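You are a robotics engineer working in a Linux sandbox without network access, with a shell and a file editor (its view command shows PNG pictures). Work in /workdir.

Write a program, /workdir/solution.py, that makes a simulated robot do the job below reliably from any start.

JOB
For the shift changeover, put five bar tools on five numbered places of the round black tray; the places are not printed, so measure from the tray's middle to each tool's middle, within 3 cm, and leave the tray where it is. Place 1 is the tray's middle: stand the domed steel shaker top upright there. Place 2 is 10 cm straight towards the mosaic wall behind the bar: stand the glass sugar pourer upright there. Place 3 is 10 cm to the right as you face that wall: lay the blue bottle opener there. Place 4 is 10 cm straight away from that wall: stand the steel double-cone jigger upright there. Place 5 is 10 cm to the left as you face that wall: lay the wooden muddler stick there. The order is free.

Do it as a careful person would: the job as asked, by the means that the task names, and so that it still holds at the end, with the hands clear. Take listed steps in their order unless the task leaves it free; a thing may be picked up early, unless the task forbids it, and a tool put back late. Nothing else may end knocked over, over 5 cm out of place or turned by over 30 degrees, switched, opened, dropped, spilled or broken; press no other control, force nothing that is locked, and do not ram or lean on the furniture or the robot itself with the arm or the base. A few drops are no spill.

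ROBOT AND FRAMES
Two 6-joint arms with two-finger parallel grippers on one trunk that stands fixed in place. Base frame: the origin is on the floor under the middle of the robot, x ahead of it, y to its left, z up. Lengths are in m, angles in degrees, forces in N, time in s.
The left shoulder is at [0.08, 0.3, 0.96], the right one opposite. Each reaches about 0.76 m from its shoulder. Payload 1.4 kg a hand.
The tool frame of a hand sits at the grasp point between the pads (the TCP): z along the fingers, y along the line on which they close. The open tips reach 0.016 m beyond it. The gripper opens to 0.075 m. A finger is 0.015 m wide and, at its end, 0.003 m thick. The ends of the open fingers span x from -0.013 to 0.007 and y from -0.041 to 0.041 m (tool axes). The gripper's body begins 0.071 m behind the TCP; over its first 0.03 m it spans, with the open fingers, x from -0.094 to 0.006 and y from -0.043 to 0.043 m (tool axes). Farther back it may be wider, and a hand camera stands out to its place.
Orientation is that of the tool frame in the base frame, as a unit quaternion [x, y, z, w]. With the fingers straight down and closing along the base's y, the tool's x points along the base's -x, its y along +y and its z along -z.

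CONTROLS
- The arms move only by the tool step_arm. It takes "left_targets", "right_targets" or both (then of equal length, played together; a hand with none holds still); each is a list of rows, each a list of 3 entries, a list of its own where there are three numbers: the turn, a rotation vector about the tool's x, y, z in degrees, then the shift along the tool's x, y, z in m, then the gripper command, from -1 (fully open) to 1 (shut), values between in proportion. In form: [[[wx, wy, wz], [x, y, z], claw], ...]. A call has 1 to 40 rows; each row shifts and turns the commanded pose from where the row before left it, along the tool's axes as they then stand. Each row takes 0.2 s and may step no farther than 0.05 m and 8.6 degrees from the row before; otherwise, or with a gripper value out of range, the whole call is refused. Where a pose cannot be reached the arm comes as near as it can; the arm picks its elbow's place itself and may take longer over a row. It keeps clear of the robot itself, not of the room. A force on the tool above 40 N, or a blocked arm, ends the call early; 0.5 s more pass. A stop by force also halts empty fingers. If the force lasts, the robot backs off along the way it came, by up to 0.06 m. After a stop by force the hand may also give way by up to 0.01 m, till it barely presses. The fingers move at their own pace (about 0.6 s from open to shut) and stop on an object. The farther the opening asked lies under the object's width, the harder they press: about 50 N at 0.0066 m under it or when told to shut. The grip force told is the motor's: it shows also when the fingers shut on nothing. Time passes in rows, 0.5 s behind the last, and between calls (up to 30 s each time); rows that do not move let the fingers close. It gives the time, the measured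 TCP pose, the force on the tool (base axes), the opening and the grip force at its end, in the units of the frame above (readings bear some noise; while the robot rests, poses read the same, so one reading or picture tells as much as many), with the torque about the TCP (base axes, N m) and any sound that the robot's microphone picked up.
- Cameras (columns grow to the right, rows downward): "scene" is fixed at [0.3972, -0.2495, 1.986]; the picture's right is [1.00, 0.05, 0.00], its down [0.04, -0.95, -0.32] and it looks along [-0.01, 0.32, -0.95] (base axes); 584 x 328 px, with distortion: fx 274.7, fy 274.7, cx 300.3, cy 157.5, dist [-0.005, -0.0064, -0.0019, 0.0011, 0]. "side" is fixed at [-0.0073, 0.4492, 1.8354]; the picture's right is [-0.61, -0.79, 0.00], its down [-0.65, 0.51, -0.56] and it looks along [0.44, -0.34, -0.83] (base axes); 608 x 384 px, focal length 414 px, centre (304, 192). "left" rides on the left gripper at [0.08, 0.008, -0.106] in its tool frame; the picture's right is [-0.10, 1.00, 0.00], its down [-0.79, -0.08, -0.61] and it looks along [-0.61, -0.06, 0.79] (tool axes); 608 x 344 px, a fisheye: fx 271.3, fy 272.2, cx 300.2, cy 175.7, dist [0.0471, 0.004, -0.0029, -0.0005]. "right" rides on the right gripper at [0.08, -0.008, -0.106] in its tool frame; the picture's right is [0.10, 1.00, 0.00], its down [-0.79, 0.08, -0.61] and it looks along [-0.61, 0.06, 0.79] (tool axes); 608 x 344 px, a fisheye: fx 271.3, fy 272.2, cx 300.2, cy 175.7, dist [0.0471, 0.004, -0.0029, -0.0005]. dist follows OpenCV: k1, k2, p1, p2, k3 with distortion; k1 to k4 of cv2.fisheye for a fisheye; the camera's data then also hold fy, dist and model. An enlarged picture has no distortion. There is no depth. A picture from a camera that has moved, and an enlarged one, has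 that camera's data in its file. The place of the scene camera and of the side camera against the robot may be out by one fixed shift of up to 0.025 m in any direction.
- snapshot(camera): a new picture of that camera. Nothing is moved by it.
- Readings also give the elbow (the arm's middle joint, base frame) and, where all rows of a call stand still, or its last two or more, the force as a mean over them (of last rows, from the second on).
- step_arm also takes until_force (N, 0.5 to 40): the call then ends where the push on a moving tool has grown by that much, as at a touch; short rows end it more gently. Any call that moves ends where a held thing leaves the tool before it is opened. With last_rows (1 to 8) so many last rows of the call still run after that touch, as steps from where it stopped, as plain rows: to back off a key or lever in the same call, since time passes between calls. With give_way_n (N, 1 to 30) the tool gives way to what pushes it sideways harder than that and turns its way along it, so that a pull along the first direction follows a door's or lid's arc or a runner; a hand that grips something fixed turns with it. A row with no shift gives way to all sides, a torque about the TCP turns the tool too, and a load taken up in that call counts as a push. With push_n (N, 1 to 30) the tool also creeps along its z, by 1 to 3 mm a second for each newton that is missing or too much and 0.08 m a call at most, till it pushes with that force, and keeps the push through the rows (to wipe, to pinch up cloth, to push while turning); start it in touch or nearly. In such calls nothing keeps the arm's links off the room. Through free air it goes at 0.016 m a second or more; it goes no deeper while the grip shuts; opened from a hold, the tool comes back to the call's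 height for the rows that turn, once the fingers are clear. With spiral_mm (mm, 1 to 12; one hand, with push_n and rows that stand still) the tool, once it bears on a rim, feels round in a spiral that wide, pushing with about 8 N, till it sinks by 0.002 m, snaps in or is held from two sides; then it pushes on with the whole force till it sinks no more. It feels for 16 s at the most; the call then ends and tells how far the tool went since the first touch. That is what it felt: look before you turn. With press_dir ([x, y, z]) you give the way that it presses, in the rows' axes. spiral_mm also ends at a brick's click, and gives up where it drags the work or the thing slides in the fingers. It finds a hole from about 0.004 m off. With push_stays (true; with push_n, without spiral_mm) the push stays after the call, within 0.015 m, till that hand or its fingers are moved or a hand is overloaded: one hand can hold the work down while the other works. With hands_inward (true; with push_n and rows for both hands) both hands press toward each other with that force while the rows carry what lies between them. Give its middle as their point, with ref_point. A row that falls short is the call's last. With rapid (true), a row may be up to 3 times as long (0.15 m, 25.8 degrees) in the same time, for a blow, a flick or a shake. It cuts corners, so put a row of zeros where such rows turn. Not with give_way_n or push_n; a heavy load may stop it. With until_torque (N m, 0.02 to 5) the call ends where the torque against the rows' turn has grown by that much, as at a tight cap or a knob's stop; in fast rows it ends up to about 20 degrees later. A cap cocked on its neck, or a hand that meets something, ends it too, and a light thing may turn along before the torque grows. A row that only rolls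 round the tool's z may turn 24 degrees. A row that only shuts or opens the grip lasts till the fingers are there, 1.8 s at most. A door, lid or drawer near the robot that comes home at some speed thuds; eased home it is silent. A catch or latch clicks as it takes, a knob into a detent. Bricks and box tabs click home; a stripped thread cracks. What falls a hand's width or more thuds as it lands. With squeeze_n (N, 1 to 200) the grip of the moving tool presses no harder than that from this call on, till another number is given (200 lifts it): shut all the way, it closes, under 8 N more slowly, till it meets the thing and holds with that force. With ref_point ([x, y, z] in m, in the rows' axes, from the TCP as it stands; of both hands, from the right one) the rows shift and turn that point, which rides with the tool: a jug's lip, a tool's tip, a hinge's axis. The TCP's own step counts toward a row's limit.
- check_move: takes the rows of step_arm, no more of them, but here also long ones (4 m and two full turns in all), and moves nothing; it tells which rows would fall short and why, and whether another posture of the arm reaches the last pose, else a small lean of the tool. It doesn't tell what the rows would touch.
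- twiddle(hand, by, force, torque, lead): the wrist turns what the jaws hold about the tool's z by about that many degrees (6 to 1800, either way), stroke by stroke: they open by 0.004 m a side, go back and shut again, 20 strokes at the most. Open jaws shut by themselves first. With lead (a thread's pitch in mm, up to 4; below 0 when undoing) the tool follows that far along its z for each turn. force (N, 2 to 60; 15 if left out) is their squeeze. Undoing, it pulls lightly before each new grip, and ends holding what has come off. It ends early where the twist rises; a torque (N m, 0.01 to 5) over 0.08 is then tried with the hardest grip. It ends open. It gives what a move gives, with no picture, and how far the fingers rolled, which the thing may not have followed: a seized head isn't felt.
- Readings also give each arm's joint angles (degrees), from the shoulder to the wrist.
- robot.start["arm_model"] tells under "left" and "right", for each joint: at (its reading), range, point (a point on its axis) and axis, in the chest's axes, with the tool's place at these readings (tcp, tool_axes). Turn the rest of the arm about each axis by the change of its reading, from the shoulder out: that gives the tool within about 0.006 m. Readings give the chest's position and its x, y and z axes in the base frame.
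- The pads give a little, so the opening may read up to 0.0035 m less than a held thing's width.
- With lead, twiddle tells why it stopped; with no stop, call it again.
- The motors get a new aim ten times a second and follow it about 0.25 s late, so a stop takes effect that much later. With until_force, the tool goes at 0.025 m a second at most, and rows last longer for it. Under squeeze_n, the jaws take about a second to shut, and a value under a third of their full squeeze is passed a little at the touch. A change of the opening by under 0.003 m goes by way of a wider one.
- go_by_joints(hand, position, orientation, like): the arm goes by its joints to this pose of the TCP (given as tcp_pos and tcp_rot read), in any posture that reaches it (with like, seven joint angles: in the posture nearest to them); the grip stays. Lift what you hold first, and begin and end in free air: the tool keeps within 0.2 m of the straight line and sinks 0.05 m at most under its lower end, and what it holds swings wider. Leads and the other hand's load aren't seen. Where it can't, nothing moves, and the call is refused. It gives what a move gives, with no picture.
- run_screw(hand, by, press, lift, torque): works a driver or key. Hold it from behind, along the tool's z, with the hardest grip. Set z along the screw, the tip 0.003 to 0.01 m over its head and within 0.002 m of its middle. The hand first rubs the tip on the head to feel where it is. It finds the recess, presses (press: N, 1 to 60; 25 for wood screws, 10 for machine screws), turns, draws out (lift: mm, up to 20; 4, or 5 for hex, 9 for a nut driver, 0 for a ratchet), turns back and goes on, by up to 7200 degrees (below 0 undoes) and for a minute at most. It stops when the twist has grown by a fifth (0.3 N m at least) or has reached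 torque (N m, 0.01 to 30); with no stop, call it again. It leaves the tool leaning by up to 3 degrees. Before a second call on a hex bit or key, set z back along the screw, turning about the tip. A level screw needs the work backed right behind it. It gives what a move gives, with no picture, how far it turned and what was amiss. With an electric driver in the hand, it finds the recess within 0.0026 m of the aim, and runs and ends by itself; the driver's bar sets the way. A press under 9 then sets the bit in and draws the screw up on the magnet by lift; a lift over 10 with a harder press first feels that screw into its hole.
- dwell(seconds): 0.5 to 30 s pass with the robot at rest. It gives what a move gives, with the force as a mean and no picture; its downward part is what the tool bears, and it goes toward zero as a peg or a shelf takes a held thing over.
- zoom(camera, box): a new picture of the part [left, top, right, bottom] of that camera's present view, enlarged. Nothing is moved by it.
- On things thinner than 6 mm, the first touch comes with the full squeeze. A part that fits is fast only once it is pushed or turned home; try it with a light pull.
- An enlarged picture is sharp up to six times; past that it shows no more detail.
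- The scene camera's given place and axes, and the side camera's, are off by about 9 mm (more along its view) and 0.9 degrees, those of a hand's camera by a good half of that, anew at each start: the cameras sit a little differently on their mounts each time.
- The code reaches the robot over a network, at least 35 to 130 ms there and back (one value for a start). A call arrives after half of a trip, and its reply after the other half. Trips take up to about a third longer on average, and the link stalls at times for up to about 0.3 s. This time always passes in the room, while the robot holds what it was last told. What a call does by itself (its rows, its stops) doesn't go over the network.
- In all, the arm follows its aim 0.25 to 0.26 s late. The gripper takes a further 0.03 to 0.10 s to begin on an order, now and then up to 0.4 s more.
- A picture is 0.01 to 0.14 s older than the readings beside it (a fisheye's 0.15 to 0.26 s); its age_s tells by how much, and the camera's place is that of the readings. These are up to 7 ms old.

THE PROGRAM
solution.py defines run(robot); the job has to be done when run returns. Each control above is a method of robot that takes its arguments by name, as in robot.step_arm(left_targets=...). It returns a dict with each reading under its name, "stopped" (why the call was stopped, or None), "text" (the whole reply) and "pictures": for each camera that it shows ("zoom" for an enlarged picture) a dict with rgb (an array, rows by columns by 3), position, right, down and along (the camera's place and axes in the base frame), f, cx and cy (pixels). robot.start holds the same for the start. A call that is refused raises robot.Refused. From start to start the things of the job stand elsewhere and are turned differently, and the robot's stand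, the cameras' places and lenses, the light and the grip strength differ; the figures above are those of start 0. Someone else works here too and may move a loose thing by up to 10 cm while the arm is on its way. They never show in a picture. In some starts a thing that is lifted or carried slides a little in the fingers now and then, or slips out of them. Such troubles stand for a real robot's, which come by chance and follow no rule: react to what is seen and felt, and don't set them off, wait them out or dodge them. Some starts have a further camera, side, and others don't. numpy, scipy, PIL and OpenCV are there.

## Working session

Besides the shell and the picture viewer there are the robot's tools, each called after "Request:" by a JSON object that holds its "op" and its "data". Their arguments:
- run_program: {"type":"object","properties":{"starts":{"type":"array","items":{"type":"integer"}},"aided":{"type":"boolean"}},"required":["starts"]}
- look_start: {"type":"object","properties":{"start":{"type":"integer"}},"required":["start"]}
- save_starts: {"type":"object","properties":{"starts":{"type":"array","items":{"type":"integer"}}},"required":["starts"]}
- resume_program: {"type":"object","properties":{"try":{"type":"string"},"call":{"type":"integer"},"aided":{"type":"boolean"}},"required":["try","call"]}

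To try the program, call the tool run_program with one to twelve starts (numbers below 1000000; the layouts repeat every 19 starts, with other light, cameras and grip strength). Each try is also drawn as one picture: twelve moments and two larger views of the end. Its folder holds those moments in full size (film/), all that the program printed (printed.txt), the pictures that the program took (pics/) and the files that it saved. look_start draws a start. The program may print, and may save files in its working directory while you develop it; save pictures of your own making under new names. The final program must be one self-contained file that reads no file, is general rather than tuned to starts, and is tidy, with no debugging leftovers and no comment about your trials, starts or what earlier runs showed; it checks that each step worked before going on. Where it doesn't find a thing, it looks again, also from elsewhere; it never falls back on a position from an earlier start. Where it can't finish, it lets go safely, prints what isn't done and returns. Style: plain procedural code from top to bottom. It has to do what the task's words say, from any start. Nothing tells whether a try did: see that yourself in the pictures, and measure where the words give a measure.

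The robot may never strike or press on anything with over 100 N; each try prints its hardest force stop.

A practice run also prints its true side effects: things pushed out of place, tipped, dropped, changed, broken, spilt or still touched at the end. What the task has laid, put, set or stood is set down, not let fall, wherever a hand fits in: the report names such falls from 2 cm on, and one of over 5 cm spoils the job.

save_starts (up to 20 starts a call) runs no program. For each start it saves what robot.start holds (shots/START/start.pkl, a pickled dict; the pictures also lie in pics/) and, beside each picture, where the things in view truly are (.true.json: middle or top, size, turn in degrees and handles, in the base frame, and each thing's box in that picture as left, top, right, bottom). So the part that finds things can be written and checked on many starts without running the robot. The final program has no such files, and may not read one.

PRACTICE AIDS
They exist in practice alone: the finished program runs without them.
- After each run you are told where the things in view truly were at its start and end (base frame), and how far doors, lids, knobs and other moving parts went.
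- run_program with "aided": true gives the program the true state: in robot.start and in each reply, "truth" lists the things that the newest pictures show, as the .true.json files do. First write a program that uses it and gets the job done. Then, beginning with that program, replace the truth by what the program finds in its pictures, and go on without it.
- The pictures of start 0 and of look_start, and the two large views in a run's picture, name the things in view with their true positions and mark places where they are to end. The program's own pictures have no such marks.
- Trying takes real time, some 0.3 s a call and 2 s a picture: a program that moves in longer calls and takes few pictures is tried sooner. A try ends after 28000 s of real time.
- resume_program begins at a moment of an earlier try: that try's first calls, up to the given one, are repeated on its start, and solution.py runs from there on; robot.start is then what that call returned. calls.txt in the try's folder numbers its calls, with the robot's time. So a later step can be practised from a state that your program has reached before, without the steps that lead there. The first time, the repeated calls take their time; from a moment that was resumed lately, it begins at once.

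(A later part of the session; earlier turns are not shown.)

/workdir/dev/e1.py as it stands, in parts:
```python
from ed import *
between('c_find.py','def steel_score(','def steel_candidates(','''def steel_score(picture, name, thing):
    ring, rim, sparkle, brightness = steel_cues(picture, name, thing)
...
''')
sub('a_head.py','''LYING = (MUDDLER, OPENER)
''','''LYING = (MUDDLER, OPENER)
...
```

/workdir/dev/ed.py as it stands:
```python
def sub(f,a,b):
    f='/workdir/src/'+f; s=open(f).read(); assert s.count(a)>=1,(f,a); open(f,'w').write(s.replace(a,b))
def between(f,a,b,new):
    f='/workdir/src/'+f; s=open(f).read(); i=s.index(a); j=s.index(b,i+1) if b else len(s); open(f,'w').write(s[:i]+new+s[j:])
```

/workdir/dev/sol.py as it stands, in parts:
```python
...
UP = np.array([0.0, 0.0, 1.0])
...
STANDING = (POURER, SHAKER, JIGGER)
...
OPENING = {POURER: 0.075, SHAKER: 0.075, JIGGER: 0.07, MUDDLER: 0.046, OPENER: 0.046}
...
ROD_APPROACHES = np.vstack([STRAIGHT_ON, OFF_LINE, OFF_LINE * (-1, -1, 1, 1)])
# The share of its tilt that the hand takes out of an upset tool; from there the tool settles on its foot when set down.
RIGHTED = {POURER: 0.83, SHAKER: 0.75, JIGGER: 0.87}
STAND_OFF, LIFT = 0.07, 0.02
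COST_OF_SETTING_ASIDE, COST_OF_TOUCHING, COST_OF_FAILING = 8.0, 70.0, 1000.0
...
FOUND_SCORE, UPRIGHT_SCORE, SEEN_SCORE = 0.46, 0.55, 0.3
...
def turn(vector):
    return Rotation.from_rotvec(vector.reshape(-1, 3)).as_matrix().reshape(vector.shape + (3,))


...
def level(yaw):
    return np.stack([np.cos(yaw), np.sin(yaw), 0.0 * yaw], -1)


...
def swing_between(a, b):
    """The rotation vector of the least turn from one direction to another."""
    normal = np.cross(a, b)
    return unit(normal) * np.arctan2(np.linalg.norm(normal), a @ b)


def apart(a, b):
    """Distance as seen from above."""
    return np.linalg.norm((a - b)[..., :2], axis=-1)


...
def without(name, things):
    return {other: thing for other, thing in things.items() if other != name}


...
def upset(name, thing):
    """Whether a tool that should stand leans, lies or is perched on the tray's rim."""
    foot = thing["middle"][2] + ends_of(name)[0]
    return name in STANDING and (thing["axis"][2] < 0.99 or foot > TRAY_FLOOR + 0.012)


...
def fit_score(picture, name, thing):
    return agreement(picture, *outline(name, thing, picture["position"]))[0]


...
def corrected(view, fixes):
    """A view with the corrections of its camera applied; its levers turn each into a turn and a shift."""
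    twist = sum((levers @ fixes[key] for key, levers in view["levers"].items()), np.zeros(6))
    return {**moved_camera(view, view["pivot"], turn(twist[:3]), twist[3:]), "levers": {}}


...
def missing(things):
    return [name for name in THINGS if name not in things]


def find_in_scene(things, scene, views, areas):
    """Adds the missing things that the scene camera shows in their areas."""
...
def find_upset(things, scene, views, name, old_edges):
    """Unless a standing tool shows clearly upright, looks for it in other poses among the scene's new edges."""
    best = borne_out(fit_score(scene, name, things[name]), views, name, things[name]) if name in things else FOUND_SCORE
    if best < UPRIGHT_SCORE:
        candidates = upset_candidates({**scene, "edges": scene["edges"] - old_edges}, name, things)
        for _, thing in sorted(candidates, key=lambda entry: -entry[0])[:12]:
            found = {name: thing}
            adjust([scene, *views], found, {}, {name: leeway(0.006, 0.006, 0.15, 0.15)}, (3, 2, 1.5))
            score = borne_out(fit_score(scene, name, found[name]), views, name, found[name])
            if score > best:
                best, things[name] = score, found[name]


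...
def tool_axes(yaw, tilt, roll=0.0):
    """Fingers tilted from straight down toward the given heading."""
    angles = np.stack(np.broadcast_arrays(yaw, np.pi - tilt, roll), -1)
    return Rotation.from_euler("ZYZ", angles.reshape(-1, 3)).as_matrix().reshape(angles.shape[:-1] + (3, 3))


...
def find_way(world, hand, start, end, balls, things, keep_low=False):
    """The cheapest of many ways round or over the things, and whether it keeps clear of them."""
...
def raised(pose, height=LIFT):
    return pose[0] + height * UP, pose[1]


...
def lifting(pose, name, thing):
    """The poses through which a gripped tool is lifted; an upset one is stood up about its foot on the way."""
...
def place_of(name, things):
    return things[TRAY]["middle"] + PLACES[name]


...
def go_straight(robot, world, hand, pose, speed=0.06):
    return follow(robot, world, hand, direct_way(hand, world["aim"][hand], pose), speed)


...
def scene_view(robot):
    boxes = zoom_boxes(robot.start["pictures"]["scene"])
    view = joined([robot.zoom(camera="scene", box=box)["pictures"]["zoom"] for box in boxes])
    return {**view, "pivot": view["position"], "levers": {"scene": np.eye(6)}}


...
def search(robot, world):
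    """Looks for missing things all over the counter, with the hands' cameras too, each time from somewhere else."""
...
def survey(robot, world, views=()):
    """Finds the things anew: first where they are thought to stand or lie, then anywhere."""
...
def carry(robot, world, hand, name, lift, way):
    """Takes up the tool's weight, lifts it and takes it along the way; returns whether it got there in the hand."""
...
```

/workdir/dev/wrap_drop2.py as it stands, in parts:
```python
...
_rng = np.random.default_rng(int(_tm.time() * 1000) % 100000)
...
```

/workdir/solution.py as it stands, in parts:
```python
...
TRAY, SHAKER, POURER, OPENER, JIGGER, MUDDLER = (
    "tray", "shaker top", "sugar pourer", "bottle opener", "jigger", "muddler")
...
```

```bash
cd /workdir; cat src/e_move.py; cat src/build.py; cat dev/wrap.py dev/wrap_drop2.py dev/ed.py
```

```text
# ---------------------------------------------------------------- moving the arms
# For each hand, world keeps the true pose it is meant to have ("aim"), the joint angles added to that against
# friction ("trim"), the weight it bears ("load"), and the joint angles and opening last asked ("command", "opening").

def read_pose(world, hand):
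    reading = world["reading"]
    return np.array(reading[hand + "_tcp_pos"]), Rotation.from_quat(reading[hand + "_tcp_rot"]).as_matrix()


def read_joints(world, hand):
    return joints_for(hand, read_pose(world, hand))


def true_pose(world, hand):
    return true_pose_at(hand, read_joints(world, hand), world["fixes"][hand])


def stay(world, hand):
    """Makes the pose that the hand has its aim, with nothing added."""
    world["aim"][hand], world["trim"][hand], world["load"][hand] = true_pose(world, hand), np.zeros(6), 0.0


def take_over(world, hand):
    """Goes on from where the hand is, as the robot does after a stop."""
    world["command"][hand] = read_joints(world, hand)
    stay(world, hand)


def play(robot, world, hand, rows):
    """Runs rows of turn and shift; returns whether all of them ran."""
    claw = 1 - 2 * world["opening"][hand] / FULL_OPENING
    try:
        world["reading"] = robot.step_arm(**{hand + "_targets": [[row[:3], row[3:], claw] for row in rows.tolist()]})
        if not world["reading"]["stopped"] and not any("out of reach" in key for key in world["reading"]):
            return True
    except robot.Refused as refusal:
        print("A move of the", hand, "hand was refused:", refusal)
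    take_over(world, hand)
    return False


def rows_between(hand, joints):
    """The rows of step_arm that lead through these joint angles."""
    positions, axes = pose_for(hand, joints)
    turns = Rotation.from_matrix(axes[:-1].swapaxes(1, 2) @ axes[1:]).as_rotvec(degrees=True)
    return np.hstack([turns, np.einsum("ni,nij->nj", np.diff(positions, axis=0), axes[:-1])])


def command_for(world, hand, poses):
    """The joint angles to ask for, so that the soft arm takes these true poses."""
    joints = readings_at(hand, poses, world["fixes"][hand])
    rise = (pose_for(hand, joints[:, None] + 1e-5 * np.eye(6))[0] - pose_for(hand, joints)[0][:, None])[..., 2] / 1e-5
    sag = world["load"][hand] * rise / JOINT_STIFFNESS
    return np.clip(joints + world["trim"][hand] + sag, JOINT_LOW, JOINT_HIGH)


def follow(robot, world, hand, way, speed):
    """Takes the hand along a way at this speed, starting and ending gently; returns whether it got there."""
    path = np.vstack([world["command"][hand], command_for(world, hand, along_way(hand, way, np.linspace(0, 1, 121)))])
    seconds = np.r_[0, np.cumsum(np.linalg.norm(rows_between(hand, path) * np.repeat([0.0055, 1], 3), axis=1))] / speed
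    count = min(int(seconds[-1] / 0.2) + 3, 39)
    pace = np.r_[0, np.minimum(np.minimum(np.arange(count) + 1, np.arange(count, 0, -1)), 3), 0]
    times = np.cumsum(pace) / pace.sum() * seconds[-1]
    world["aim"][hand], world["command"][hand] = way[1], path[-1]
    return play(robot, world, hand, rows_between(hand, np.column_stack([np.interp(times, seconds, q) for q in path.T])))


def go_straight(robot, world, hand, pose, speed=0.06):
    return follow(robot, world, hand, direct_way(hand, world["aim"][hand], pose), speed)


def go_round(robot, world, hand, pose):
    """Takes the empty hand to a pose on a way that keeps clear of the things; returns whether it got there."""
    way, clear = find_way(world, hand, world["aim"][hand], pose, hand_balls(world["opening"][hand]), world["things"])
    return clear and follow(robot, world, hand, way, 0.17)


def add_trim(world, hand):
    """Adds to later commands what the joints now lag behind the aim."""
    lag = readings_at(hand, world["aim"][hand], world["fixes"][hand]) - read_joints(world, hand)
    world["trim"][hand] = np.clip(world["trim"][hand] + lag, -MOST_TRIM, MOST_TRIM)


def settle(robot, world, hand, tolerance, tries):
    """Trims the command until the hand rests at its aim; returns False if the arm was stopped."""
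    for _ in range(tries):
        if np.linalg.norm(world["aim"][hand][0] - true_pose(world, hand)[0]) < tolerance:
            break
        add_trim(world, hand)
        if not go_straight(robot, world, hand, world["aim"][hand]):
            return False
    return True


def set_opening(robot, world, hand, opening):
    world["opening"][hand] = opening
    play(robot, world, hand, np.zeros((1, 6)))


def park(robot, world, hand):
    """Takes the empty hand beside the robot, out of the scene camera's view of the counter."""
    joints = PARKED * (SIDES[hand], 1, 1, 1, 1, 1)
    world["trim"][hand] = np.zeros(6)
    pose = true_pose_at(hand, joints, world["fixes"][hand])
    for _ in range(3):
        way, _ = find_way(world, hand, world["aim"][hand], pose, hand_balls(world["opening"][hand]), world["things"])
        if follow(robot, world, hand, way, 0.17):
            position, axes = pose_for(hand, joints)
            try:
                world["reading"] = robot.go_by_joints(hand=hand, position=position.tolist(),
                                                      orientation=Rotation.from_matrix(axes).as_quat().tolist())
            except robot.Refused:
                continue
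            return


# ---------------------------------------------------------------- looking

def zoom_boxes(picture):
    """Parts of a fixed camera's view that cover the counter at about a millimetre to a pixel."""
    size = np.array(picture["rgb"].shape[1::-1])
    width, height = (size * picture["f"] / 1000).astype(int)
    spots = np.stack(np.meshgrid(*[np.arange(*ends, 0.02) for ends in COUNTER_AREA], [COUNTER + 0.05]), -1)
    pixels = project(picture, spots.reshape(-1, 3))
    pixels = pixels[((pixels > 0) & (pixels < size - 4)).all(1)]
    boxes = []
    while len(pixels):
        top = min(int(pixels[:, 1].min()), size[1] - height)
        in_row = pixels[:, 1] < top + height - 3
        for left in range(int(pixels[in_row, 0].min()), int(pixels[in_row, 0].max()) + 1, width - 4):
            left = min(left, size[0] - width)
            boxes.append([int(left), int(top), int(left + width), int(top + height)])
        pixels = pixels[~in_row]
    return boxes


def scene_view(robot):
    boxes = zoom_boxes(robot.start["pictures"]["scene"])
    view = joined([robot.zoom(camera="scene", box=box)["pictures"]["zoom"] for box in boxes])
    return {**view, "pivot": view["position"], "levers": {"scene": np.eye(6)}}


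def hand_view(robot, world, hand):
    """What the hand's camera sees, with the camera given in the tool frame."""
    picture, pose = robot.snapshot(camera=hand)["pictures"][hand], read_pose(world, hand)
    return {**in_frame(picture, *pose), **features(picture["rgb"]), "pivot": np.zeros(3), "levers": {},
            "joints": joints_for(hand, pose), "opening": world["reading"][hand + "_gripper_width"]}


def true_view(world, hand, view):
    return in_the_room(view, world["fingers"][hand], true_pose_at(hand, view["joints"], world["fixes"][hand]))


def overview_poses(hand, spot):
    """Poses high over the counter from which the hand's camera sees a spot and the things on its side."""
    side = SIDES[hand]
    bearing, far = yaw_of(spot - shoulder(hand)), apart(spot, shoulder(hand))
    for aside, out, height, tilt, roll in ((30, 0.33, 1.11, 25, 20), (0, far - 0.19, 1.11, 27, 0),
                                           (0, far - 0.22, 1.13, 33, -25)):
        yaw = bearing + side * np.radians(aside)
        position = shoulder(hand) * (1, 1, 0) + np.clip(out, 0.31, 0.40) * level(yaw) + height * UP
        yield position, tool_axes(yaw, np.radians(tilt), side * np.radians(roll))


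def overviews(robot, world, hand, spot):
    """Views of the counter from a hand, which is parked again afterwards."""
    world["opening"][hand] = FULL_OPENING
    views = [hand_view(robot, world, hand) for pose in overview_poses(hand, spot) if go_round(robot, world, hand, pose)]
    park(robot, world, hand)
    return views


def search(robot, world):
    """Looks for missing things all over the counter, with the hands' cameras too, each time from somewhere else."""
    things = world["things"]
    for _ in range(2):
        sought = missing(things)
        if sought:
            spot = np.r_[world["random"].uniform((0.5, -0.15), (0.6, 0.15)), COUNTER]
            views = [true_view(world, hand, view) for hand in SIDES for view in overviews(robot, world, hand, spot)]
            scene = corrected(scene_view(robot), world["fixes"])
            find_in_scene(things, scene, views, ANYWHERE)
            find_in_views(things, views)
            for name in sorted(set(sought) & set(STANDING)):
                find_upset(things, scene, views, name, world["first edges"])


def survey(robot, world, views=()):
    """Finds the things anew: first where they are thought to stand or lie, then anywhere."""
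    areas = {name: np.add.outer(thing["middle"][:2], (-0.024, 0.024))
             for name, thing in world["things"].items() if not upset(name, thing)}
    world["things"] = {}
    find_in_scene(world["things"], corrected(scene_view(robot), world["fixes"]), views, areas)
    search(robot, world)


def get_bearings(robot, world):
    """Finds the things, calibrates the cameras and the hands on them and checks the finds; returns whether it could."""
    for least_fit in (0.65, 0.55, 0.4):
        scene = scene_view(robot)
        world["things"], world["first edges"] = {}, scene["edges"]
        find_in_scene(world["things"], corrected(scene, world["fixes"]), [], ANYWHERE)
        if TRAY not in world["things"]:
            search(robot, world)
        if TRAY in world["things"]:
            views = {hand: overviews(robot, world, hand, world["things"][TRAY]["middle"]) for hand in SIDES}
            if all(views.values()) and calibrate(world, scene, views, least_fit):
                for hand in SIDES:
                    stay(world, hand)
                survey(robot, world, [true_view(world, hand, view) for hand in SIDES for view in views[hand]])
                return True
    return False


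# ---------------------------------------------------------------- handling a tool

def carried_along(pose, before, after):
    """The pose that holds a thing at its new place as the given one did at its old."""
    rotation = turn(swing_between(before["axis"], after["axis"]))
    return after["middle"] + rotation @ (pose[0] - before["middle"]), rotation @ pose[1]


def holds(world, hand, name):
    least, greatest = HELD_WIDTH[name]
    return least < world["reading"][hand + "_gripper_width"] < greatest


def look_closely(robot, world, move):
    """Brings the hand before the tool; returns the grasp on it as it is seen from there, or None."""
    name, hand, thing = move["name"], move["hand"], world["things"][move["name"]]
    world["opening"][hand] = move["opening"]
    if not go_round(robot, world, hand, backed(move["pick"])):
        return None
    score, seen = find_close_up(true_view(world, hand, hand_view(robot, world, hand)), name, thing)
    if score < SEEN_SCORE or apart(seen["middle"], thing["middle"]) > 0.025:
        return None
    return carried_along(move["pick"], thing, seen)


def take_hold(robot, world, hand, name, pose):
    """Goes in to the grasp and shuts the fingers; returns whether they hold the tool."""
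    for distance in (0.055, 0.025, 0.0):
        add_trim(world, hand)
        if not go_straight(robot, world, hand, backed(pose, distance)):
            return False
    if not settle(robot, world, hand, 0.0025, 2):
        return False
    set_opening(robot, world, hand, 0.0)
    return holds(world, hand, name)


def carry(robot, world, hand, name, lift, way):
    """Takes up the tool's weight, lifts it and takes it along the way; returns whether it got there in the hand."""
    world["trim"][hand], world["load"][hand] = np.zeros(6), 0.6 * WEIGHT[name]
    if all(go_straight(robot, world, hand, pose, 0.04) for pose in [world["aim"][hand], *lift[:-1]]):
        world["load"][hand] = WEIGHT[name]
        follow(robot, world, hand, way, 0.11)
    return holds(world, hand, name) and apart(true_pose(world, hand)[0], way[1][0]) < 0.025


def set_down(robot, world, hand, pose):
    """Lowers the tool, then takes its weight off the soft arm and presses lightly until the arm is held back."""
    add_trim(world, hand)
    go_straight(robot, world, hand, raised(pose, -0.003), 0.03)
    world["trim"][hand], world["load"][hand] = np.zeros(6), 0.0
    for depth in (0.012, 0.024, 0.036, 0.048):
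        go_straight(robot, world, hand, raised(pose, -depth), 0.03)
        if true_pose(world, hand)[0][2] - (pose[0][2] - depth) > 0.009:
            break


def let_go(robot, world, hand, opening):
    """Takes the strain off the arm, opens the fingers and draws them back."""
    stay(world, hand)
    go_straight(robot, world, hand, world["aim"][hand])
    set_opening(robot, world, hand, opening)
    go_straight(robot, world, hand, backed(world["aim"][hand]))


def transfer(robot, world, move):
    """Makes one move and leaves the hand empty; returns what went wrong with the tool, or None."""
    name, hand, things = move["name"], move["hand"], world["things"]
    pick = look_closely(robot, world, move)
    if pick is None:
        return "was not met where it was expected"
    others, lift = without(name, things), lifting(pick, name, things[name])
    balls = np.vstack([hand_balls(HELD_WIDTH[name][1]), held_balls(name, move["goal"], move["place"])])
    way, clear = find_way(world, hand, lift[-1], raised(move["place"]), balls, others, keep_low=True)
    if not clear:
        return "has no clear way to its goal"
    if not take_hold(robot, world, hand, name, pick):
        trouble = "was not gripped"
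    elif carry(robot, world, hand, name, lift, way):
        trouble = None
        set_down(robot, world, hand, move["place"])
        things[name] = move["goal"]
    elif holds(world, hand, name):
        trouble = "did not reach its goal and was put back"
        back, _ = find_way(world, hand, world["aim"][hand], raised(pick), balls, others, keep_low=True)
        follow(robot, world, hand, back, 0.08)
        set_down(robot, world, hand, pick)
    else:
        trouble = "slipped out of the fingers"
        things[name] = put_at(name, true_pose(world, hand)[0], things)
    let_go(robot, world, hand, OPENING[name])
    return trouble


# ---------------------------------------------------------------- the job

def report(things):
    for name in missing(things):
        print("Not done: the", name, "was not found.")
    if TRAY in things:
        for name in misplaced(things, ALLOWED):
            print("Not done: the", name, "is not on its place.")


def run(robot):
    world = {"reading": robot.start, "things": {}, "misses": {name: [] for name in PLACES},
             "fixes": dict.fromkeys(["scene", *SIDES], np.zeros(6)), "fingers": dict.fromkeys(SIDES, np.zeros(3)),
             "command": {}, "aim": {}, "trim": {}, "load": {}, "opening": dict.fromkeys(SIDES, FULL_OPENING),
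             "random": np.random.default_rng(0)}
    for hand in SIDES:
        take_over(world, hand)
        pose = world["aim"][hand]
        go_straight(robot, world, hand, raised(pose, max(0.0, COUNTER + 0.095 - pose[0][2])), 0.12)
        park(robot, world, hand)
    if not get_bearings(robot, world):
        print("Not done: the cameras could not be calibrated on the tray, so no tool was moved.")
        return
    for _ in range(MOST_MOVES):
        move = next_move(world) if TRAY in world["things"] else None
        if move is None:
            break
        trouble = transfer(robot, world, move)
        park(robot, world, move["hand"])
        if trouble:
            print(f"The {move['name']} {trouble}; looking for it again.")
            world["misses"][move["name"]].append(move["grip"])
            del world["things"][move["name"]]
        survey(robot, world)
    report(world["things"])
import glob,sys
parts=sorted(glob.glob('/workdir/src/[a-z]_*.py'))
s=''.join(open(p).read() for p in parts)
open('/workdir/dev/sol.py','w').write(s)
if len(sys.argv)>1:
    extra=''.join(open(p).read() for p in sys.argv[1:] if p!='-')
    open('/workdir/solution.py','w').write(s+extra)


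# ======== development logging (not part of the final program)
import pickle as _pk, time as _tm, traceback as _tb, copy as _cp
_LOG = []
class _Spy:
    def __init__(s, r): s.r = r; s.start = r.start; s.Refused = r.Refused
    def __getattr__(s, n):
        f = getattr(s.r, n)
        def g(**k):
            try: r = f(**k)
            except s.r.Refused as e:
                _LOG.append(('refused', n, k, str(e))); raise
            _LOG.append(('call', n, k, _slim(r))); return r
        return g
def _slim(r):
    r = dict(r); r['pictures'] = {c: {**p, 'rgb': cv2.imencode('.png', p['rgb'])[1].tobytes()} for c, p in (r.get('pictures') or {}).items()}
    return r
def _note(name, what):
    f = globals()[name]
    def g(*a, **k):
        _LOG.append(('enter', name)); t = _tm.process_time(); r = f(*a, **k)
        _LOG.append(('note', name, _cp.deepcopy(what(a, r)), _tm.process_time() - t)); return r
    globals()[name] = g
_note('next_move', lambda a, r: (r, a[0]['things']))
_note('find', lambda a, r: (a[2], r, len(a[1])))
_note('find_close_up', lambda a, r: (a[1], a[2], r))
_note('find_fingers', lambda a, r: r)
_note('calibrate', lambda a, r: (r, a[0]['things'], a[0]['fixes'], a[0]['fixes'], a[0]['fingers']))
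_note('survey', lambda a, r: a[1]['things'])
_note('overviews', lambda a, r: len(r))
_note('find_way', lambda a, r: r[1])
_note('follow', lambda a, r: (a[2], a[3][1], true_pose(a[1], a[2]), a[1]['trim'][a[2]], r, a[1]['command'][a[2]], read_joints(a[1], a[2]), a[1]['load'][a[2]]))
for _n in ('look_closely', 'take_hold', 'carry'): _note(_n, lambda a, r: r is not None and (isinstance(r, tuple) or bool(r)))
_run = run
def run(robot):
    _LOG.append(('start', _slim(robot.start)))
    try: _run(_Spy(robot))
    except Exception: print(_tb.format_exc()[-900:])
    _pk.dump(_LOG, open('log.pkl', 'wb'))


# ======== development only: let one standing thing go at the rim, to practise the recovery
_play, _carry = play, carry
_open_at = [None]
_rng = np.random.default_rng(int(_tm.time() * 1000) % 100000)
_victim = [[SHAKER, SHAKER, SHAKER, POURER, POURER, JIGGER][_rng.integers(6)]]
_note('find_upset', lambda a, r: (a[3], a[0].get(a[3])))
_note('transfer', lambda a, r: r)
def play(robot, world, hand, rows):
    if _open_at[0] is None: return _play(robot, world, hand, rows)
    k, width = _open_at[0]; _open_at[0] = None
    claws = [1.0 if i < len(rows) - k else 1 - 2 * width / FULL_OPENING for i in range(len(rows))]
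    world["reading"] = robot.step_arm(**{hand + "_targets": [[r[:3], r[3:], c] for r, c in zip(rows.tolist(), claws)]})
    world["opening"][hand] = width
    take_over(world, hand)
    return False
def carry(robot, world, hand, name, lift, way):
    if not _victim or name != _victim[0]: return _carry(robot, world, hand, name, lift, way)
    _victim.pop()
    r = _rng.uniform(*{SHAKER: (0.135, 0.2), POURER: (0.145, 0.185), JIGGER: (0.145, 0.18)}[name])
    k = int(_rng.choice([2, 4, 5]))
    poses = along_way(hand, way, np.linspace(0, 1, 200))
    i = np.argmax(apart(poses[0], world['things'][TRAY]['middle']) < r - {2: 0, 4: 0.012, 5: 0.025}[k])
    world["trim"][hand], world["load"][hand] = np.zeros(6), WEIGHT[name]
    go_straight(robot, world, hand, world["aim"][hand], 0.04)
    for j in (i // 4, i // 2):
        go_straight(robot, world, hand, (poses[0][j], poses[1][j]), 0.11)
    _open_at[0] = (k, min(0.075, world["reading"][hand + "_gripper_width"] + 0.012))
    go_straight(robot, world, hand, (poses[0][i], poses[1][i]), 0.11)
    set_opening(robot, world, hand, 0.075)
    _LOG.append(('note', 'drop', (name, r, k, true_pose(world, hand)[0]), 0))
    return False
def print(*a): _LOG.append(('note', 'print', ' '.join(map(str, a)), 0))
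def sub(f,a,b):
    f='/workdir/src/'+f; s=open(f).read(); assert s.count(a)>=1,(f,a); open(f,'w').write(s.replace(a,b))
def between(f,a,b,new):
    f='/workdir/src/'+f; s=open(f).read(); i=s.index(a); j=s.index(b,i+1) if b else len(s); open(f,'w').write(s[:i]+new+s[j:])
```

```bash
cd /workdir; cp -r src src_v7_lying; diff src_v6/d_plan.py src/d_plan.py; diff src_v6/e_move.py src/e_move.py; cat dev/ds.py dev/cs.py; cat dev/fk2.py | head -40
```

```text
186a187,202
> def righting(name, thing):
>     """The rotation vector by which the hand stands a tool up."""
>     return RIGHTED[name] * swing_between(thing["axis"], UP)
> 
> 
> def lifting(pose, name, thing):
>     """The poses through which a gripped tool is lifted; an upset one is stood up about its foot on the way."""
>     if not upset(name, thing):
>         return [raised(pose)]
>     foot = thing["middle"] + ends_of(name)[0] * thing["axis"]
>     rise = max(COUNTER + 2 * LIFT - foot[2], 0.0)
>     shares = np.linspace(0.25, 1, 4)
>     return [(foot + (pose[0] - foot) @ rotation.T + share * rise * UP, rotation @ pose[1])
>             for share, rotation in zip(shares, turn(shares[:, None] * righting(name, thing)))]
> 
> 
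218c234
<     aside, opening = np.zeros(1), OPENING[name]
---
>     aside, opening, frame = np.zeros(1), OPENING[name], np.eye(3)
220,221c236,238
<         yaw, cost = np.radians(np.arange(-100, 101, 10)), 0.0
<         forward, axis = level(yaw), UP
---
>         yaw, cost = np.radians(np.arange(-180, 180, 5) if upset(name, thing) else np.arange(-100, 101, 10)), 0.0
>         frame = turn(-righting(name, thing))
>         forward, axis = level(yaw) @ frame.T, thing["axis"]
231c248
<     axes = tool_axes(yaw, tilt)
---
>     axes = frame @ tool_axes(yaw, tilt)
235a253,255
>     else:
>         lowest = position[..., 2] + 0.016 * axes[..., 2, 2] - opening / 2 * abs(axes[..., 2, 1])
>         cost = np.where(lowest > TRAY_FLOOR - 0.002, cost, np.inf)
237c257
<     stages = (pose, raised(pose), backed(pose, STAND_OFF / 2), backed(pose))
---
>     stages = [pose, backed(pose, STAND_OFF / 2), backed(pose), *lifting(pose, name, thing)]
242c262
<              for (p, r), share in zip(stages + (pose, pose), (1, 1, 1, 1, 0.72, 0.45))]
---
>              for (p, r), share in [(stage, 1) for stage in stages] + [(pose, 0.72), (pose, 0.45)]]
326c346
<     """The tools that were found and lie farther than this from their places."""
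---
>     """The tools that were found and are upset or lie farther than this from their places."""
328c348
<             if apart(things[name]["middle"], place_of(name, things)) > tolerance}
---
>             if upset(name, things[name]) or apart(things[name]["middle"], place_of(name, things)) > tolerance}
176a177
>     things = world["things"]
178c179,180
<         if missing(world["things"]):
---
>         sought = missing(things)
>         if sought:
181,182c183,187
<             find_in_scene(world["things"], corrected(scene_view(robot), world["fixes"]), views, ANYWHERE)
<             find_in_views(world["things"], views)
---
>             scene = corrected(scene_view(robot), world["fixes"])
>             find_in_scene(things, scene, views, ANYWHERE)
>             find_in_views(things, views)
>             for name in sorted(set(sought) & set(STANDING)):
>                 find_upset(things, scene, views, name, world["first edges"])
186,187c191,193
<     """Finds the things anew: first where they are thought to be, then anywhere."""
<     areas = {name: np.add.outer(thing["middle"][:2], (-0.024, 0.024)) for name, thing in world["things"].items()}
---
>     """Finds the things anew: first where they are thought to stand or lie, then anywhere."""
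>     areas = {name: np.add.outer(thing["middle"][:2], (-0.024, 0.024))
>              for name, thing in world["things"].items() if not upset(name, thing)}
196c202,203
<         scene, world["things"] = scene_view(robot), {}
---
>         scene = scene_view(robot)
>         world["things"], world["first edges"] = {}, scene["edges"]
212c219
< def carried_along(pose, name, before, after):
---
> def carried_along(pose, before, after):
214,215c221
<     yaw = yaw_of(after["axis"]) - yaw_of(before["axis"]) if name in LYING else 0.0
<     rotation = turn(yaw * UP)
---
>     rotation = turn(swing_between(before["axis"], after["axis"]))
233c239
<     return carried_along(move["pick"], name, thing, seen)
---
>     return carried_along(move["pick"], thing, seen)
248c254
< def carry(robot, world, hand, name, way):
---
> def carry(robot, world, hand, name, lift, way):
251c257
<     if go_straight(robot, world, hand, world["aim"][hand], 0.04):
---
>     if all(go_straight(robot, world, hand, pose, 0.04) for pose in [world["aim"][hand], *lift[:-1]]):
282c288
<     others = without(name, things)
---
>     others, lift = without(name, things), lifting(pick, name, things[name])
284c290
<     way, clear = find_way(world, hand, raised(pick), raised(move["place"]), balls, others, keep_low=True)
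---
>     way, clear = find_way(world, hand, lift[-1], raised(move["place"]), balls, others, keep_low=True)
289c295
<     elif carry(robot, world, hand, name, way):
---
>     elif carry(robot, world, hand, name, lift, way):
"""drop-recovery summary"""
from lg import *
NM={'round tray':TRAY}
for f in sorted(glob.glob('/workdir/runs/%s*/log.pkl'%sys.argv[1])):
    L=pickle.load(open(f,'rb')); n=0; T={}; ev=[]; v=None; cur=None; want=False
    for e in L:
        if e[0]=='refused': ev.append('REFUSED '+e[3][:50])
        if e[0]=='call':
            n+=1; r=e[3]
            for t in r.get('truth') or []:
                nm=NM.get(t['name'],t['name']); T[nm]=t
                if want and nm==v and e[1]=='zoom': ev.append('-> t%d z%d %s'%(t['tilt'],1000*t['centre'][2]-900,mm((np.array(t['centre'])-T[TRAY]['centre']-PLACES[v])[:2]))); want=False
            if r.get('stopped'): ev.append('%d STOP %s'%(n,r['stopped'][11:70]))
        if e[0]=='note':
            k,x=e[1],e[2]
            if k=='drop': v=x[0]; ev.append('%d DROP %s'%(n,v[:6]))
            if k=='find_upset': ev.append('[%s %s]'%(x[0][:3],'none' if x[1] is None else 't%.0f y%.0f e%s'%(np.degrees(np.arccos(min(1,x[1]['axis'][2]))),np.degrees(yaw_of(x[1]['axis'])),mm(x[1]['middle']-T[x[0]]['centre']))))
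            if k=='next_move' and x[0]:
                cur=x[0]['name']
                if v: ev.append('%d %s'%(n,cur[:3])+(' %s t%.0f c%.0f'%(x[0]['hand'][0],np.degrees(np.arccos(-x[0]['place'][1][2,2])),x[0]['cost']) if cur==v else ''))
            if k=='find_close_up' and cur==v: ev.append('look %.2f %s'%(x[2][0],mm(x[2][1]['middle']-x[1]['middle'])))
            if k=='transfer':
                if x and 'DROP' not in ev[-1]: ev.append('!'+x[:22])
                want=cur==v
            if k=='print' and 'Not' in x: ev.append(x)
    err={a:np.hypot(*(np.array(T[a]['centre'])-T[TRAY]['centre']-PLACES[a])[:2]) for a in PLACES}
    ok=max(err.values())<.03 and all(T[a]['tilt']<5 for a in STANDING)
    print(f.split('/')[3],'OK' if ok else 'FAIL',' '.join(ev))
"""clean-run summary: moves and printed lines"""
import glob,sys
for d in sorted(glob.glob('/workdir/runs/%s_*'%sys.argv[1]),key=lambda f:(f.split('/')[3][:3],int(f.split('start')[1]))):
    c=[l.split()[3] for l in open(d+'/calls.txt')]
    # a move = exactly one snapshot between two parks
    seg=' '.join(c).split('go_by_joints'); n=[s.count('snapshot') for s in seg]
    print(d.split('/')[3],'moves',n.count(1),'overviews',sum(k>1 for k in n),'|',open(d+'/printed.txt').read().strip().replace('\n',' | '))
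from fk import *
for j,run,name,truth,things,fixes,th in S:
    if not upset(name,th) or apart(th['middle'],np.array(truth['centre']))>.01 or j in(26,) or th['axis'][2]>.5: continue
    name=str(name); world={'fixes':fixes,'misses':{n:[] for n in PLACES}}
    T={**{k:v for k,v in things.items() if k==TRAY or v['middle'][2]>.94 or k in LYING},name:th}; out=''
    for g in (g0,grips2):
        sol.grips_for=g; mem={}
        pk=station_costs(world,name,th,False,T,mem)[1]
        m=best_move(world,name,goal_of(name,T),T,mem); tag='goal'
        if m['cost']>8:
            beside = [ahead * WALLWARD + side * aside * LEFTWARD for ahead in (-0.09, -0.02) for side in (1, -1) for aside in (0.25, 0.32, 0.4)]
            m2=min([best_move(world, name, put_at(name, T[TRAY]["middle"] + offset, T), T, mem) for offset in [0.9 * place for place in PLACES.values()] + beside],key=lambda m:m['cost'])
            if m2['cost']+4<m['cost']: m=m2; tag='side'
        tl=np.degrees(g(name)[3][:,0]); ok=np.isfinite(pk.min(1))
        out+=' | picks %3d %s %s cost %.1f %s t %.0f'%(ok.sum(),f1([tl[ok].min(),tl[ok].max()]) if ok.any() else '-',tag,m['cost'],m['hand'][0],tl[m['grip']])
    print('%2d'%j,name[:6],mm(th['middle'][:2]),'yaw %4.0f'%(np.degrees(yaw_of(th['axis']))),out)
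```

```bash
cd /workdir/src; cp ../src_v6/d_plan.py d_plan.py; cd ../dev; python - <<'E'
from ed import *
# head
between('a_head.py','# The share of its tilt that the hand takes','STAND_OFF, LIFT','# The greatest tilt from which a standing tool is taken up and stood upright again.\nMOST_LEAN = np.radians(45)\n')
# plan
sub('d_plan.py','''    aside, opening = np.zeros(1), OPENING[name]
    if name in STANDING:
        yaw, cost = np.radians(np.arange(-100, 101, 10)), 0.0
        forward, axis = level(yaw), UP
''','''    aside, opening, lean = np.zeros(1), OPENING[name], np.zeros(3)
    if name in STANDING:
        axis, lean = thing["axis"], swing_between(UP, thing["axis"])
        yaw, cost = np.radians(np.arange(-100, 101, 10)), 0.0 if np.linalg.norm(lean) < MOST_LEAN else np.inf
        forward = level(yaw) @ turn(lean).T
''')
sub('d_plan.py','    axes = tool_axes(yaw, tilt)\n    shape','    axes = turn(lean) @ tool_axes(yaw, tilt)\n    shape')
sub('d_plan.py','"""The tools that were found and lie farther than this from their places."""','"""The tools that were found and are upset or lie farther than this from their places."""')
sub('d_plan.py','            if apart(things[name]["middle"], place_of(name, things)) > tolerance}','            if upset(name, things[name]) or apart(things[name]["middle"], place_of(name, things)) > tolerance}')
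# move
sub('e_move.py','def carry(robot, world, hand, name, lift, way):','def carry(robot, world, hand, name, way):')
sub('e_move.py','    if all(go_straight(robot, world, hand, pose, 0.04) for pose in [world["aim"][hand], *lift[:-1]]):','    if go_straight(robot, world, hand, world["aim"][hand], 0.04):')
sub('e_move.py','    others, lift = without(name, things), lifting(pick, name, things[name])','    others = without(name, things)')
sub('e_move.py','find_way(world, hand, lift[-1], raised','find_way(world, hand, raised(pick), raised')
sub('e_move.py','carry(robot, world, hand, name, lift, way):','carry(robot, world, hand, name, way):')
sub('e_move.py','world["first edges"])','world["old edges"])')
sub('e_move.py','world["things"], world["first edges"] = {}, scene["edges"]','world["things"], world["old edges"] = {}, scene["edges"]')
between('e_move.py','def survey(','def get_bearings','''def survey(robot, world, views=()):
    """Finds the things anew: first where they are thought to be, then anywhere."""
    scene, before = corrected(scene_view(robot), world["fixes"]), world["things"]
    areas = {name: np.add.outer(thing["middle"][:2], (-0.024, 0.024))
             for name, thing in before.items() if not upset(name, thing)}
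    things = world["things"] = {name: thing for name, thing in before.items()
                                if upset(name, thing) and fit_score(scene, name, thing) > SEEN_SCORE}
    find_in_scene(things, scene, views, areas)
    search(robot, world)
    if not missing(things) and not any(upset(*entry) for entry in things.items()):
        world["old edges"] = scene["edges"]


''')
sub('c_find.py','''            if score > best:
                best, things[name] = score, found[name]
''','''            if score > best and upset(name, found[name]):
                best, things[name] = score, found[name]
''')
E
cd ../src; python build.py; python -m pyflakes ../dev/sol.py; awk 'length>120' ../dev/sol.py; grep -n "lifting\|righting\|RIGHTED\|first edges" *.py
```

```text
python3.13: No module named pyflakes
```

```bash
cd /workdir/dev; sed -i 's/def carry(robot, world, hand, name, lift, way)/def carry(robot, world, hand, name, way)/; s/_carry(robot, world, hand, name, lift, way)/_carry(robot, world, hand, name, way)/' wrap_drop2.py
python - <<'E'
s=open('/workdir/dev/wrap_drop2.py').read()
s=s.replace("_victim = [[SHAKER, SHAKER, SHAKER, POURER, POURER, JIGGER][_rng.integers(6)]]","_victim = [SHAKER]")
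s=s.replace("SHAKER: (0.135, 0.2)","SHAKER: (0.15, 0.2)").replace("k = int(_rng.choice([2, 4, 5]))","k = 2")
open('/workdir/dev/wrap_drop2.py','w').write(s)
E
cd ../src; python build.py ../dev/wrap.py ../dev/wrap_drop2.py; python -c "import ast;ast.parse(open('/workdir/solution.py').read())"
```

```text
(no output)
```

Request:
{"op": "run_program", "data": {"starts": [151,152,153,154,155,156,157,158], "aided": true}}

```text
start 151: the program ran to its end; ended at 334 s after 172 calls; force stops 0; side effects: cocktail shaker lid was dropped, not set down; shaker top was let fall 5 cm into its place; picture: runs/030_start151/film.png
truly, at the start (base frame, m): shaker top middle [0.474, -0.104, 0.946], turned 10.0 degrees; round tray middle [0.419, 0.144, 0.912], turned -90.0 degrees; sugar pourer middle [0.694, -0.036, 0.967], turned 76.0 degrees; bottle opener middle [0.563, -0.277, 0.912], turned 0.0 degrees; jigger middle [0.601, 0.516, 0.944], turned 94.0 degrees; muddler middle [0.616, 0.405, 0.914], turned 0.0 degrees
truly, at the end (base frame, m): shaker top middle [0.455, -0.141, 0.934], turned 6.0 degrees; round tray middle [0.419, 0.144, 0.912], turned -90.0 degrees; sugar pourer middle [0.527, 0.142, 0.971], turned 76.0 degrees; bottle opener middle [0.424, 0.043, 0.916], turned 2.0 degrees; jigger middle [0.321, 0.146, 0.948], turned 43.0 degrees; muddler middle [0.42, 0.237, 0.918], turned 0.0 degrees

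start 152: the program ran to its end; ended at 353 s after 202 calls; force stops 0; side effects: none; picture: runs/030_start152/film.png
truly, at the start (base frame, m): shaker top middle [0.401, -0.261, 0.946], turned 151.0 degrees; round tray middle [0.527, 0.028, 0.912], turned -90.0 degrees; sugar pourer middle [0.514, -0.212, 0.967], turned 91.0 degrees; bottle opener middle [0.499, -0.364, 0.912], turned 0.0 degrees; jigger middle [0.499, 0.541, 0.944], turned -11.0 degrees; muddler middle [0.521, 0.391, 0.914], turned 0.0 degrees
truly, at the end (base frame, m): shaker top middle [0.528, 0.026, 0.95], turned -162.0 degrees; round tray middle [0.527, 0.028, 0.912], turned -90.0 degrees; sugar pourer middle [0.632, 0.027, 0.971], turned 121.0 degrees; bottle opener middle [0.525, -0.072, 0.916], turned 2.0 degrees; jigger middle [0.432, 0.03, 0.948], turned -70.0 degrees; muddler middle [0.528, 0.122, 0.918], turned 0.0 degrees

start 153: the program ran to its end; ended at 337 s after 170 calls; force stops 0; side effects: cocktail shaker lid was dropped, not set down; shaker top was let fall 5 cm into its place; picture: runs/030_start153/film.png
truly, at the start (base frame, m): shaker top middle [0.505, -0.155, 0.946], turned -44.0 degrees; round tray middle [0.485, 0.106, 0.912], turned -90.0 degrees; sugar pourer middle [0.734, -0.088, 0.967], turned -174.0 degrees; bottle opener middle [0.529, -0.372, 0.912], turned 0.0 degrees; jigger middle [0.454, 0.34, 0.944], turned 107.0 degrees; muddler middle [0.604, 0.37, 0.914], turned 0.0 degrees
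truly, at the end (base frame, m): shaker top middle [0.492, -0.185, 0.934], turned 16.0 degrees; round tray middle [0.485, 0.106, 0.912], turned -90.0 degrees; sugar pourer middle [0.588, 0.106, 0.971], turned -134.0 degrees; bottle opener middle [0.488, 0.004, 0.916], turned 0.0 degrees; jigger middle [0.386, 0.111, 0.948], turned 68.0 degrees; muddler middle [0.487, 0.201, 0.918], turned 1.0 degrees

start 154: the program ran to its end; ended at 394 s after 213 calls; force stops 0; side effects: cocktail shaker lid was dropped, not set down; shaker top was let fall 6 cm into its place; picture: runs/030_start154/film.png
truly, at the start (base frame, m): shaker top middle [0.507, -0.153, 0.946], turned 44.0 degrees; round tray middle [0.476, 0.127, 0.912], turned -90.0 degrees; sugar pourer middle [0.649, -0.229, 0.967], turned -172.0 degrees; bottle opener middle [0.528, -0.409, 0.912], turned 0.0 degrees; jigger middle [0.622, 0.547, 0.944], turned -95.0 degrees; muddler middle [0.561, 0.379, 0.914], turned 0.0 degrees
truly, at the end (base frame, m): shaker top middle [0.499, -0.164, 0.934], turned -9.0 degrees; round tray middle [0.476, 0.127, 0.912], turned -90.0 degrees; sugar pourer middle [0.586, 0.13, 0.971], turned -160.0 degrees; bottle opener middle [0.478, 0.027, 0.916], turned 2.0 degrees; jigger middle [0.375, 0.129, 0.948], turned -142.0 degrees; muddler middle [0.478, 0.22, 0.918], turned 1.0 degrees

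start 155: the program ran to its end; ended at 394 s after 182 calls; force stops 0; side effects: sugar pourer tipped; sugar pourer was dropped, not set down; shaker top was let fall 4 cm into its place; picture: runs/030_start155/film.png
truly, at the start (base frame, m): shaker top middle [0.408, -0.197, 0.946], turned -145.0 degrees; round tray middle [0.513, 0.081, 0.912], turned -90.0 degrees; sugar pourer middle [0.649, -0.158, 0.967], turned 103.0 degrees; bottle opener middle [0.485, -0.369, 0.912], turned 0.0 degrees; jigger middle [0.464, 0.424, 0.944], turned 88.0 degrees; muddler middle [0.558, 0.308, 0.914], turned 0.0 degrees
truly, at the end (base frame, m): shaker top middle [0.433, -0.185, 0.934], turned 118.0 degrees; round tray middle [0.513, 0.081, 0.912], turned -90.0 degrees; sugar pourer middle [0.707, -0.123, 0.931], turned 40.0 degrees; bottle opener middle [0.517, -0.023, 0.916], turned 1.0 degrees; jigger middle [0.416, 0.083, 0.948], turned 38.0 degrees; muddler middle [0.514, 0.173, 0.918], turned 1.0 degrees

start 156: the program ran to its end; ended at 458 s after 239 calls; force stops 0; side effects: none; picture: runs/030_start156/film.png
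truly, at the start (base frame, m): shaker top middle [0.458, -0.048, 0.946], turned -98.0 degrees; round tray middle [0.54, 0.275, 0.912], turned -90.0 degrees; sugar pourer middle [0.669, -0.069, 0.967], turned -29.0 degrees; bottle opener middle [0.463, -0.207, 0.912], turned 0.0 degrees; jigger middle [0.545, 0.681, 0.944], turned 86.0 degrees; muddler middle [0.426, 0.575, 0.914], turned 0.0 degrees
truly, at the end (base frame, m): shaker top middle [0.536, 0.272, 0.95], turned -49.0 degrees; round tray middle [0.54, 0.275, 0.912], turned -90.0 degrees; sugar pourer middle [0.647, 0.271, 0.971], turned 1.0 degrees; bottle opener middle [0.549, 0.171, 0.916], turned 4.0 degrees; jigger middle [0.448, 0.278, 0.948], turned 38.0 degrees; muddler middle [0.538, 0.367, 0.918], turned 0.0 degrees

start 157: the program ran to its end; ended at 399 s after 205 calls; force stops 0; side effects: none; picture: runs/030_start157/film.png
truly, at the start (base frame, m): shaker top middle [0.476, -0.11, 0.946], turned -84.0 degrees; round tray middle [0.542, 0.144, 0.912], turned -90.0 degrees; sugar pourer middle [0.622, -0.251, 0.967], turned 143.0 degrees; bottle opener middle [0.513, -0.373, 0.912], turned 0.0 degrees; jigger middle [0.582, 0.558, 0.944], turned 58.0 degrees; muddler middle [0.592, 0.391, 0.914], turned 0.0 degrees
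truly, at the end (base frame, m): shaker top middle [0.543, 0.143, 0.95], turned -68.0 degrees; round tray middle [0.542, 0.144, 0.912], turned -90.0 degrees; sugar pourer middle [0.641, 0.151, 0.971], turned -176.0 degrees; bottle opener middle [0.539, 0.047, 0.916], turned 1.0 degrees; jigger middle [0.449, 0.15, 0.948], turned 9.0 degrees; muddler middle [0.546, 0.24, 0.918], turned 0.0 degrees

start 158: the program ran to its end; ended at 326 s after 178 calls; force stops 0; side effects: cocktail shaker lid was dropped, not set down; shaker top was let fall 5 cm into its place; picture: runs/030_start158/film.png
truly, at the start (base frame, m): shaker top middle [0.48, -0.21, 0.946], turned 12.0 degrees; round tray middle [0.549, 0.041, 0.912], turned -90.0 degrees; sugar pourer middle [0.695, -0.248, 0.967], turned -65.0 degrees; bottle opener middle [0.499, -0.439, 0.912], turned 0.0 degrees; jigger middle [0.545, 0.431, 0.944], turned 59.0 degrees; muddler middle [0.572, 0.246, 0.914], turned 0.0 degrees
truly, at the end (base frame, m): shaker top middle [0.485, -0.237, 0.934], turned -18.0 degrees; round tray middle [0.549, 0.041, 0.912], turned -90.0 degrees; sugar pourer middle [0.654, 0.045, 0.971], turned -44.0 degrees; bottle opener middle [0.551, -0.059, 0.916], turned 2.0 degrees; jigger middle [0.452, 0.042, 0.948], turned 9.0 degrees; muddler middle [0.552, 0.136, 0.918], turned 0.0 degrees
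```

```bash
cd /workdir/dev; python ds.py 030
```

```text
030_start151 FAIL 92 DROP shaker -> t104 z34 [36 -285] [sha t104 y-82 e[2 -1 0]] 127 bot 149 jig Not done: the shaker top is not on its place.
030_start152 OK 72 DROP shaker -> t0 z70 [-88 -146] [sha t2 y16 e[1 -1 -1]] 109 sha l t48 c0 look 0.44 [2 -2 4] -> t0 z50 [1 -2] 133 jig 156 sug 179 bot
030_start153 FAIL 113 DROP shaker -> t104 z34 [7 -291] [sha t104 y-89 e[2 -1 2]] 148 bot Not done: the shaker top is not on its place.
Traceback (most recent call last):
  File "/workdir/dev/ds.py", line 23, in <module>
    if x and 'DROP' not in ev[-1]: ev.append('!'+x[:22])
                           ~~^^^^
IndexError: list index out of range
```

```bash
cd /workdir/dev; sed -i "s/if x and 'DROP' not in ev\[-1\]/if x and not (ev and 'DROP' in ev[-1])/" ds.py; python ds.py 030
```

```text
030_start151 FAIL 92 DROP shaker -> t104 z34 [36 -285] [sha t104 y-82 e[2 -1 0]] 127 bot 149 jig Not done: the shaker top is not on its place.
030_start152 OK 72 DROP shaker -> t0 z70 [-88 -146] [sha t2 y16 e[1 -1 -1]] 109 sha l t48 c0 look 0.44 [2 -2 4] -> t0 z50 [1 -2] 133 jig 156 sug 179 bot
030_start153 FAIL 113 DROP shaker -> t104 z34 [7 -291] [sha t104 y-89 e[2 -1 2]] 148 bot Not done: the shaker top is not on its place.
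030_start154 FAIL !was not met where it w [sha t0 y4 e[0 -3 0]] 132 DROP shaker -> t104 z34 [23 -291] [sha t103 y-82 e[1 0 -1]] 167 bot 190 jig Not done: the shaker top is not on its place.
030_start155 FAIL 63 STOP row 15 (right hand): the held thing left the tool; the comm !slipped out of the fin [sug t93 y-45 e[1 -2 -1]] 107 DROP shaker -> t104 z34 [-80 -266] [sha t106 y-110 e[1 0 2]] 140 bot 161 jig Not done: the sugar pourer is not on its place. Not done: the shaker top is not on its place.
030_start156 OK !was not met where it w [sha t0 y-45 e[2 1 0]] 143 DROP shaker -> t24 z57 [-15 -212] [sha t25 y-98 e[2 -2 -3]] 176 sha l t48 c3 look 0.53 [5 -1 0] -> t0 z50 [-4 -3] 197 bot 218 jig
030_start157 OK 98 DROP shaker -> t27 z62 [-52 -129] [sha t20 y76 e[7 1 -4]] 135 sha l t30 c1 look 0.39 [-2 -4 1] -> t0 z50 [1 -1] 159 bot 182 jig
030_start158 FAIL 95 DROP shaker -> t104 z34 [-64 -278] [sha t104 y-99 e[4 2 0]] 132 bot 155 jig Not done: the shaker top is not on its place.
```

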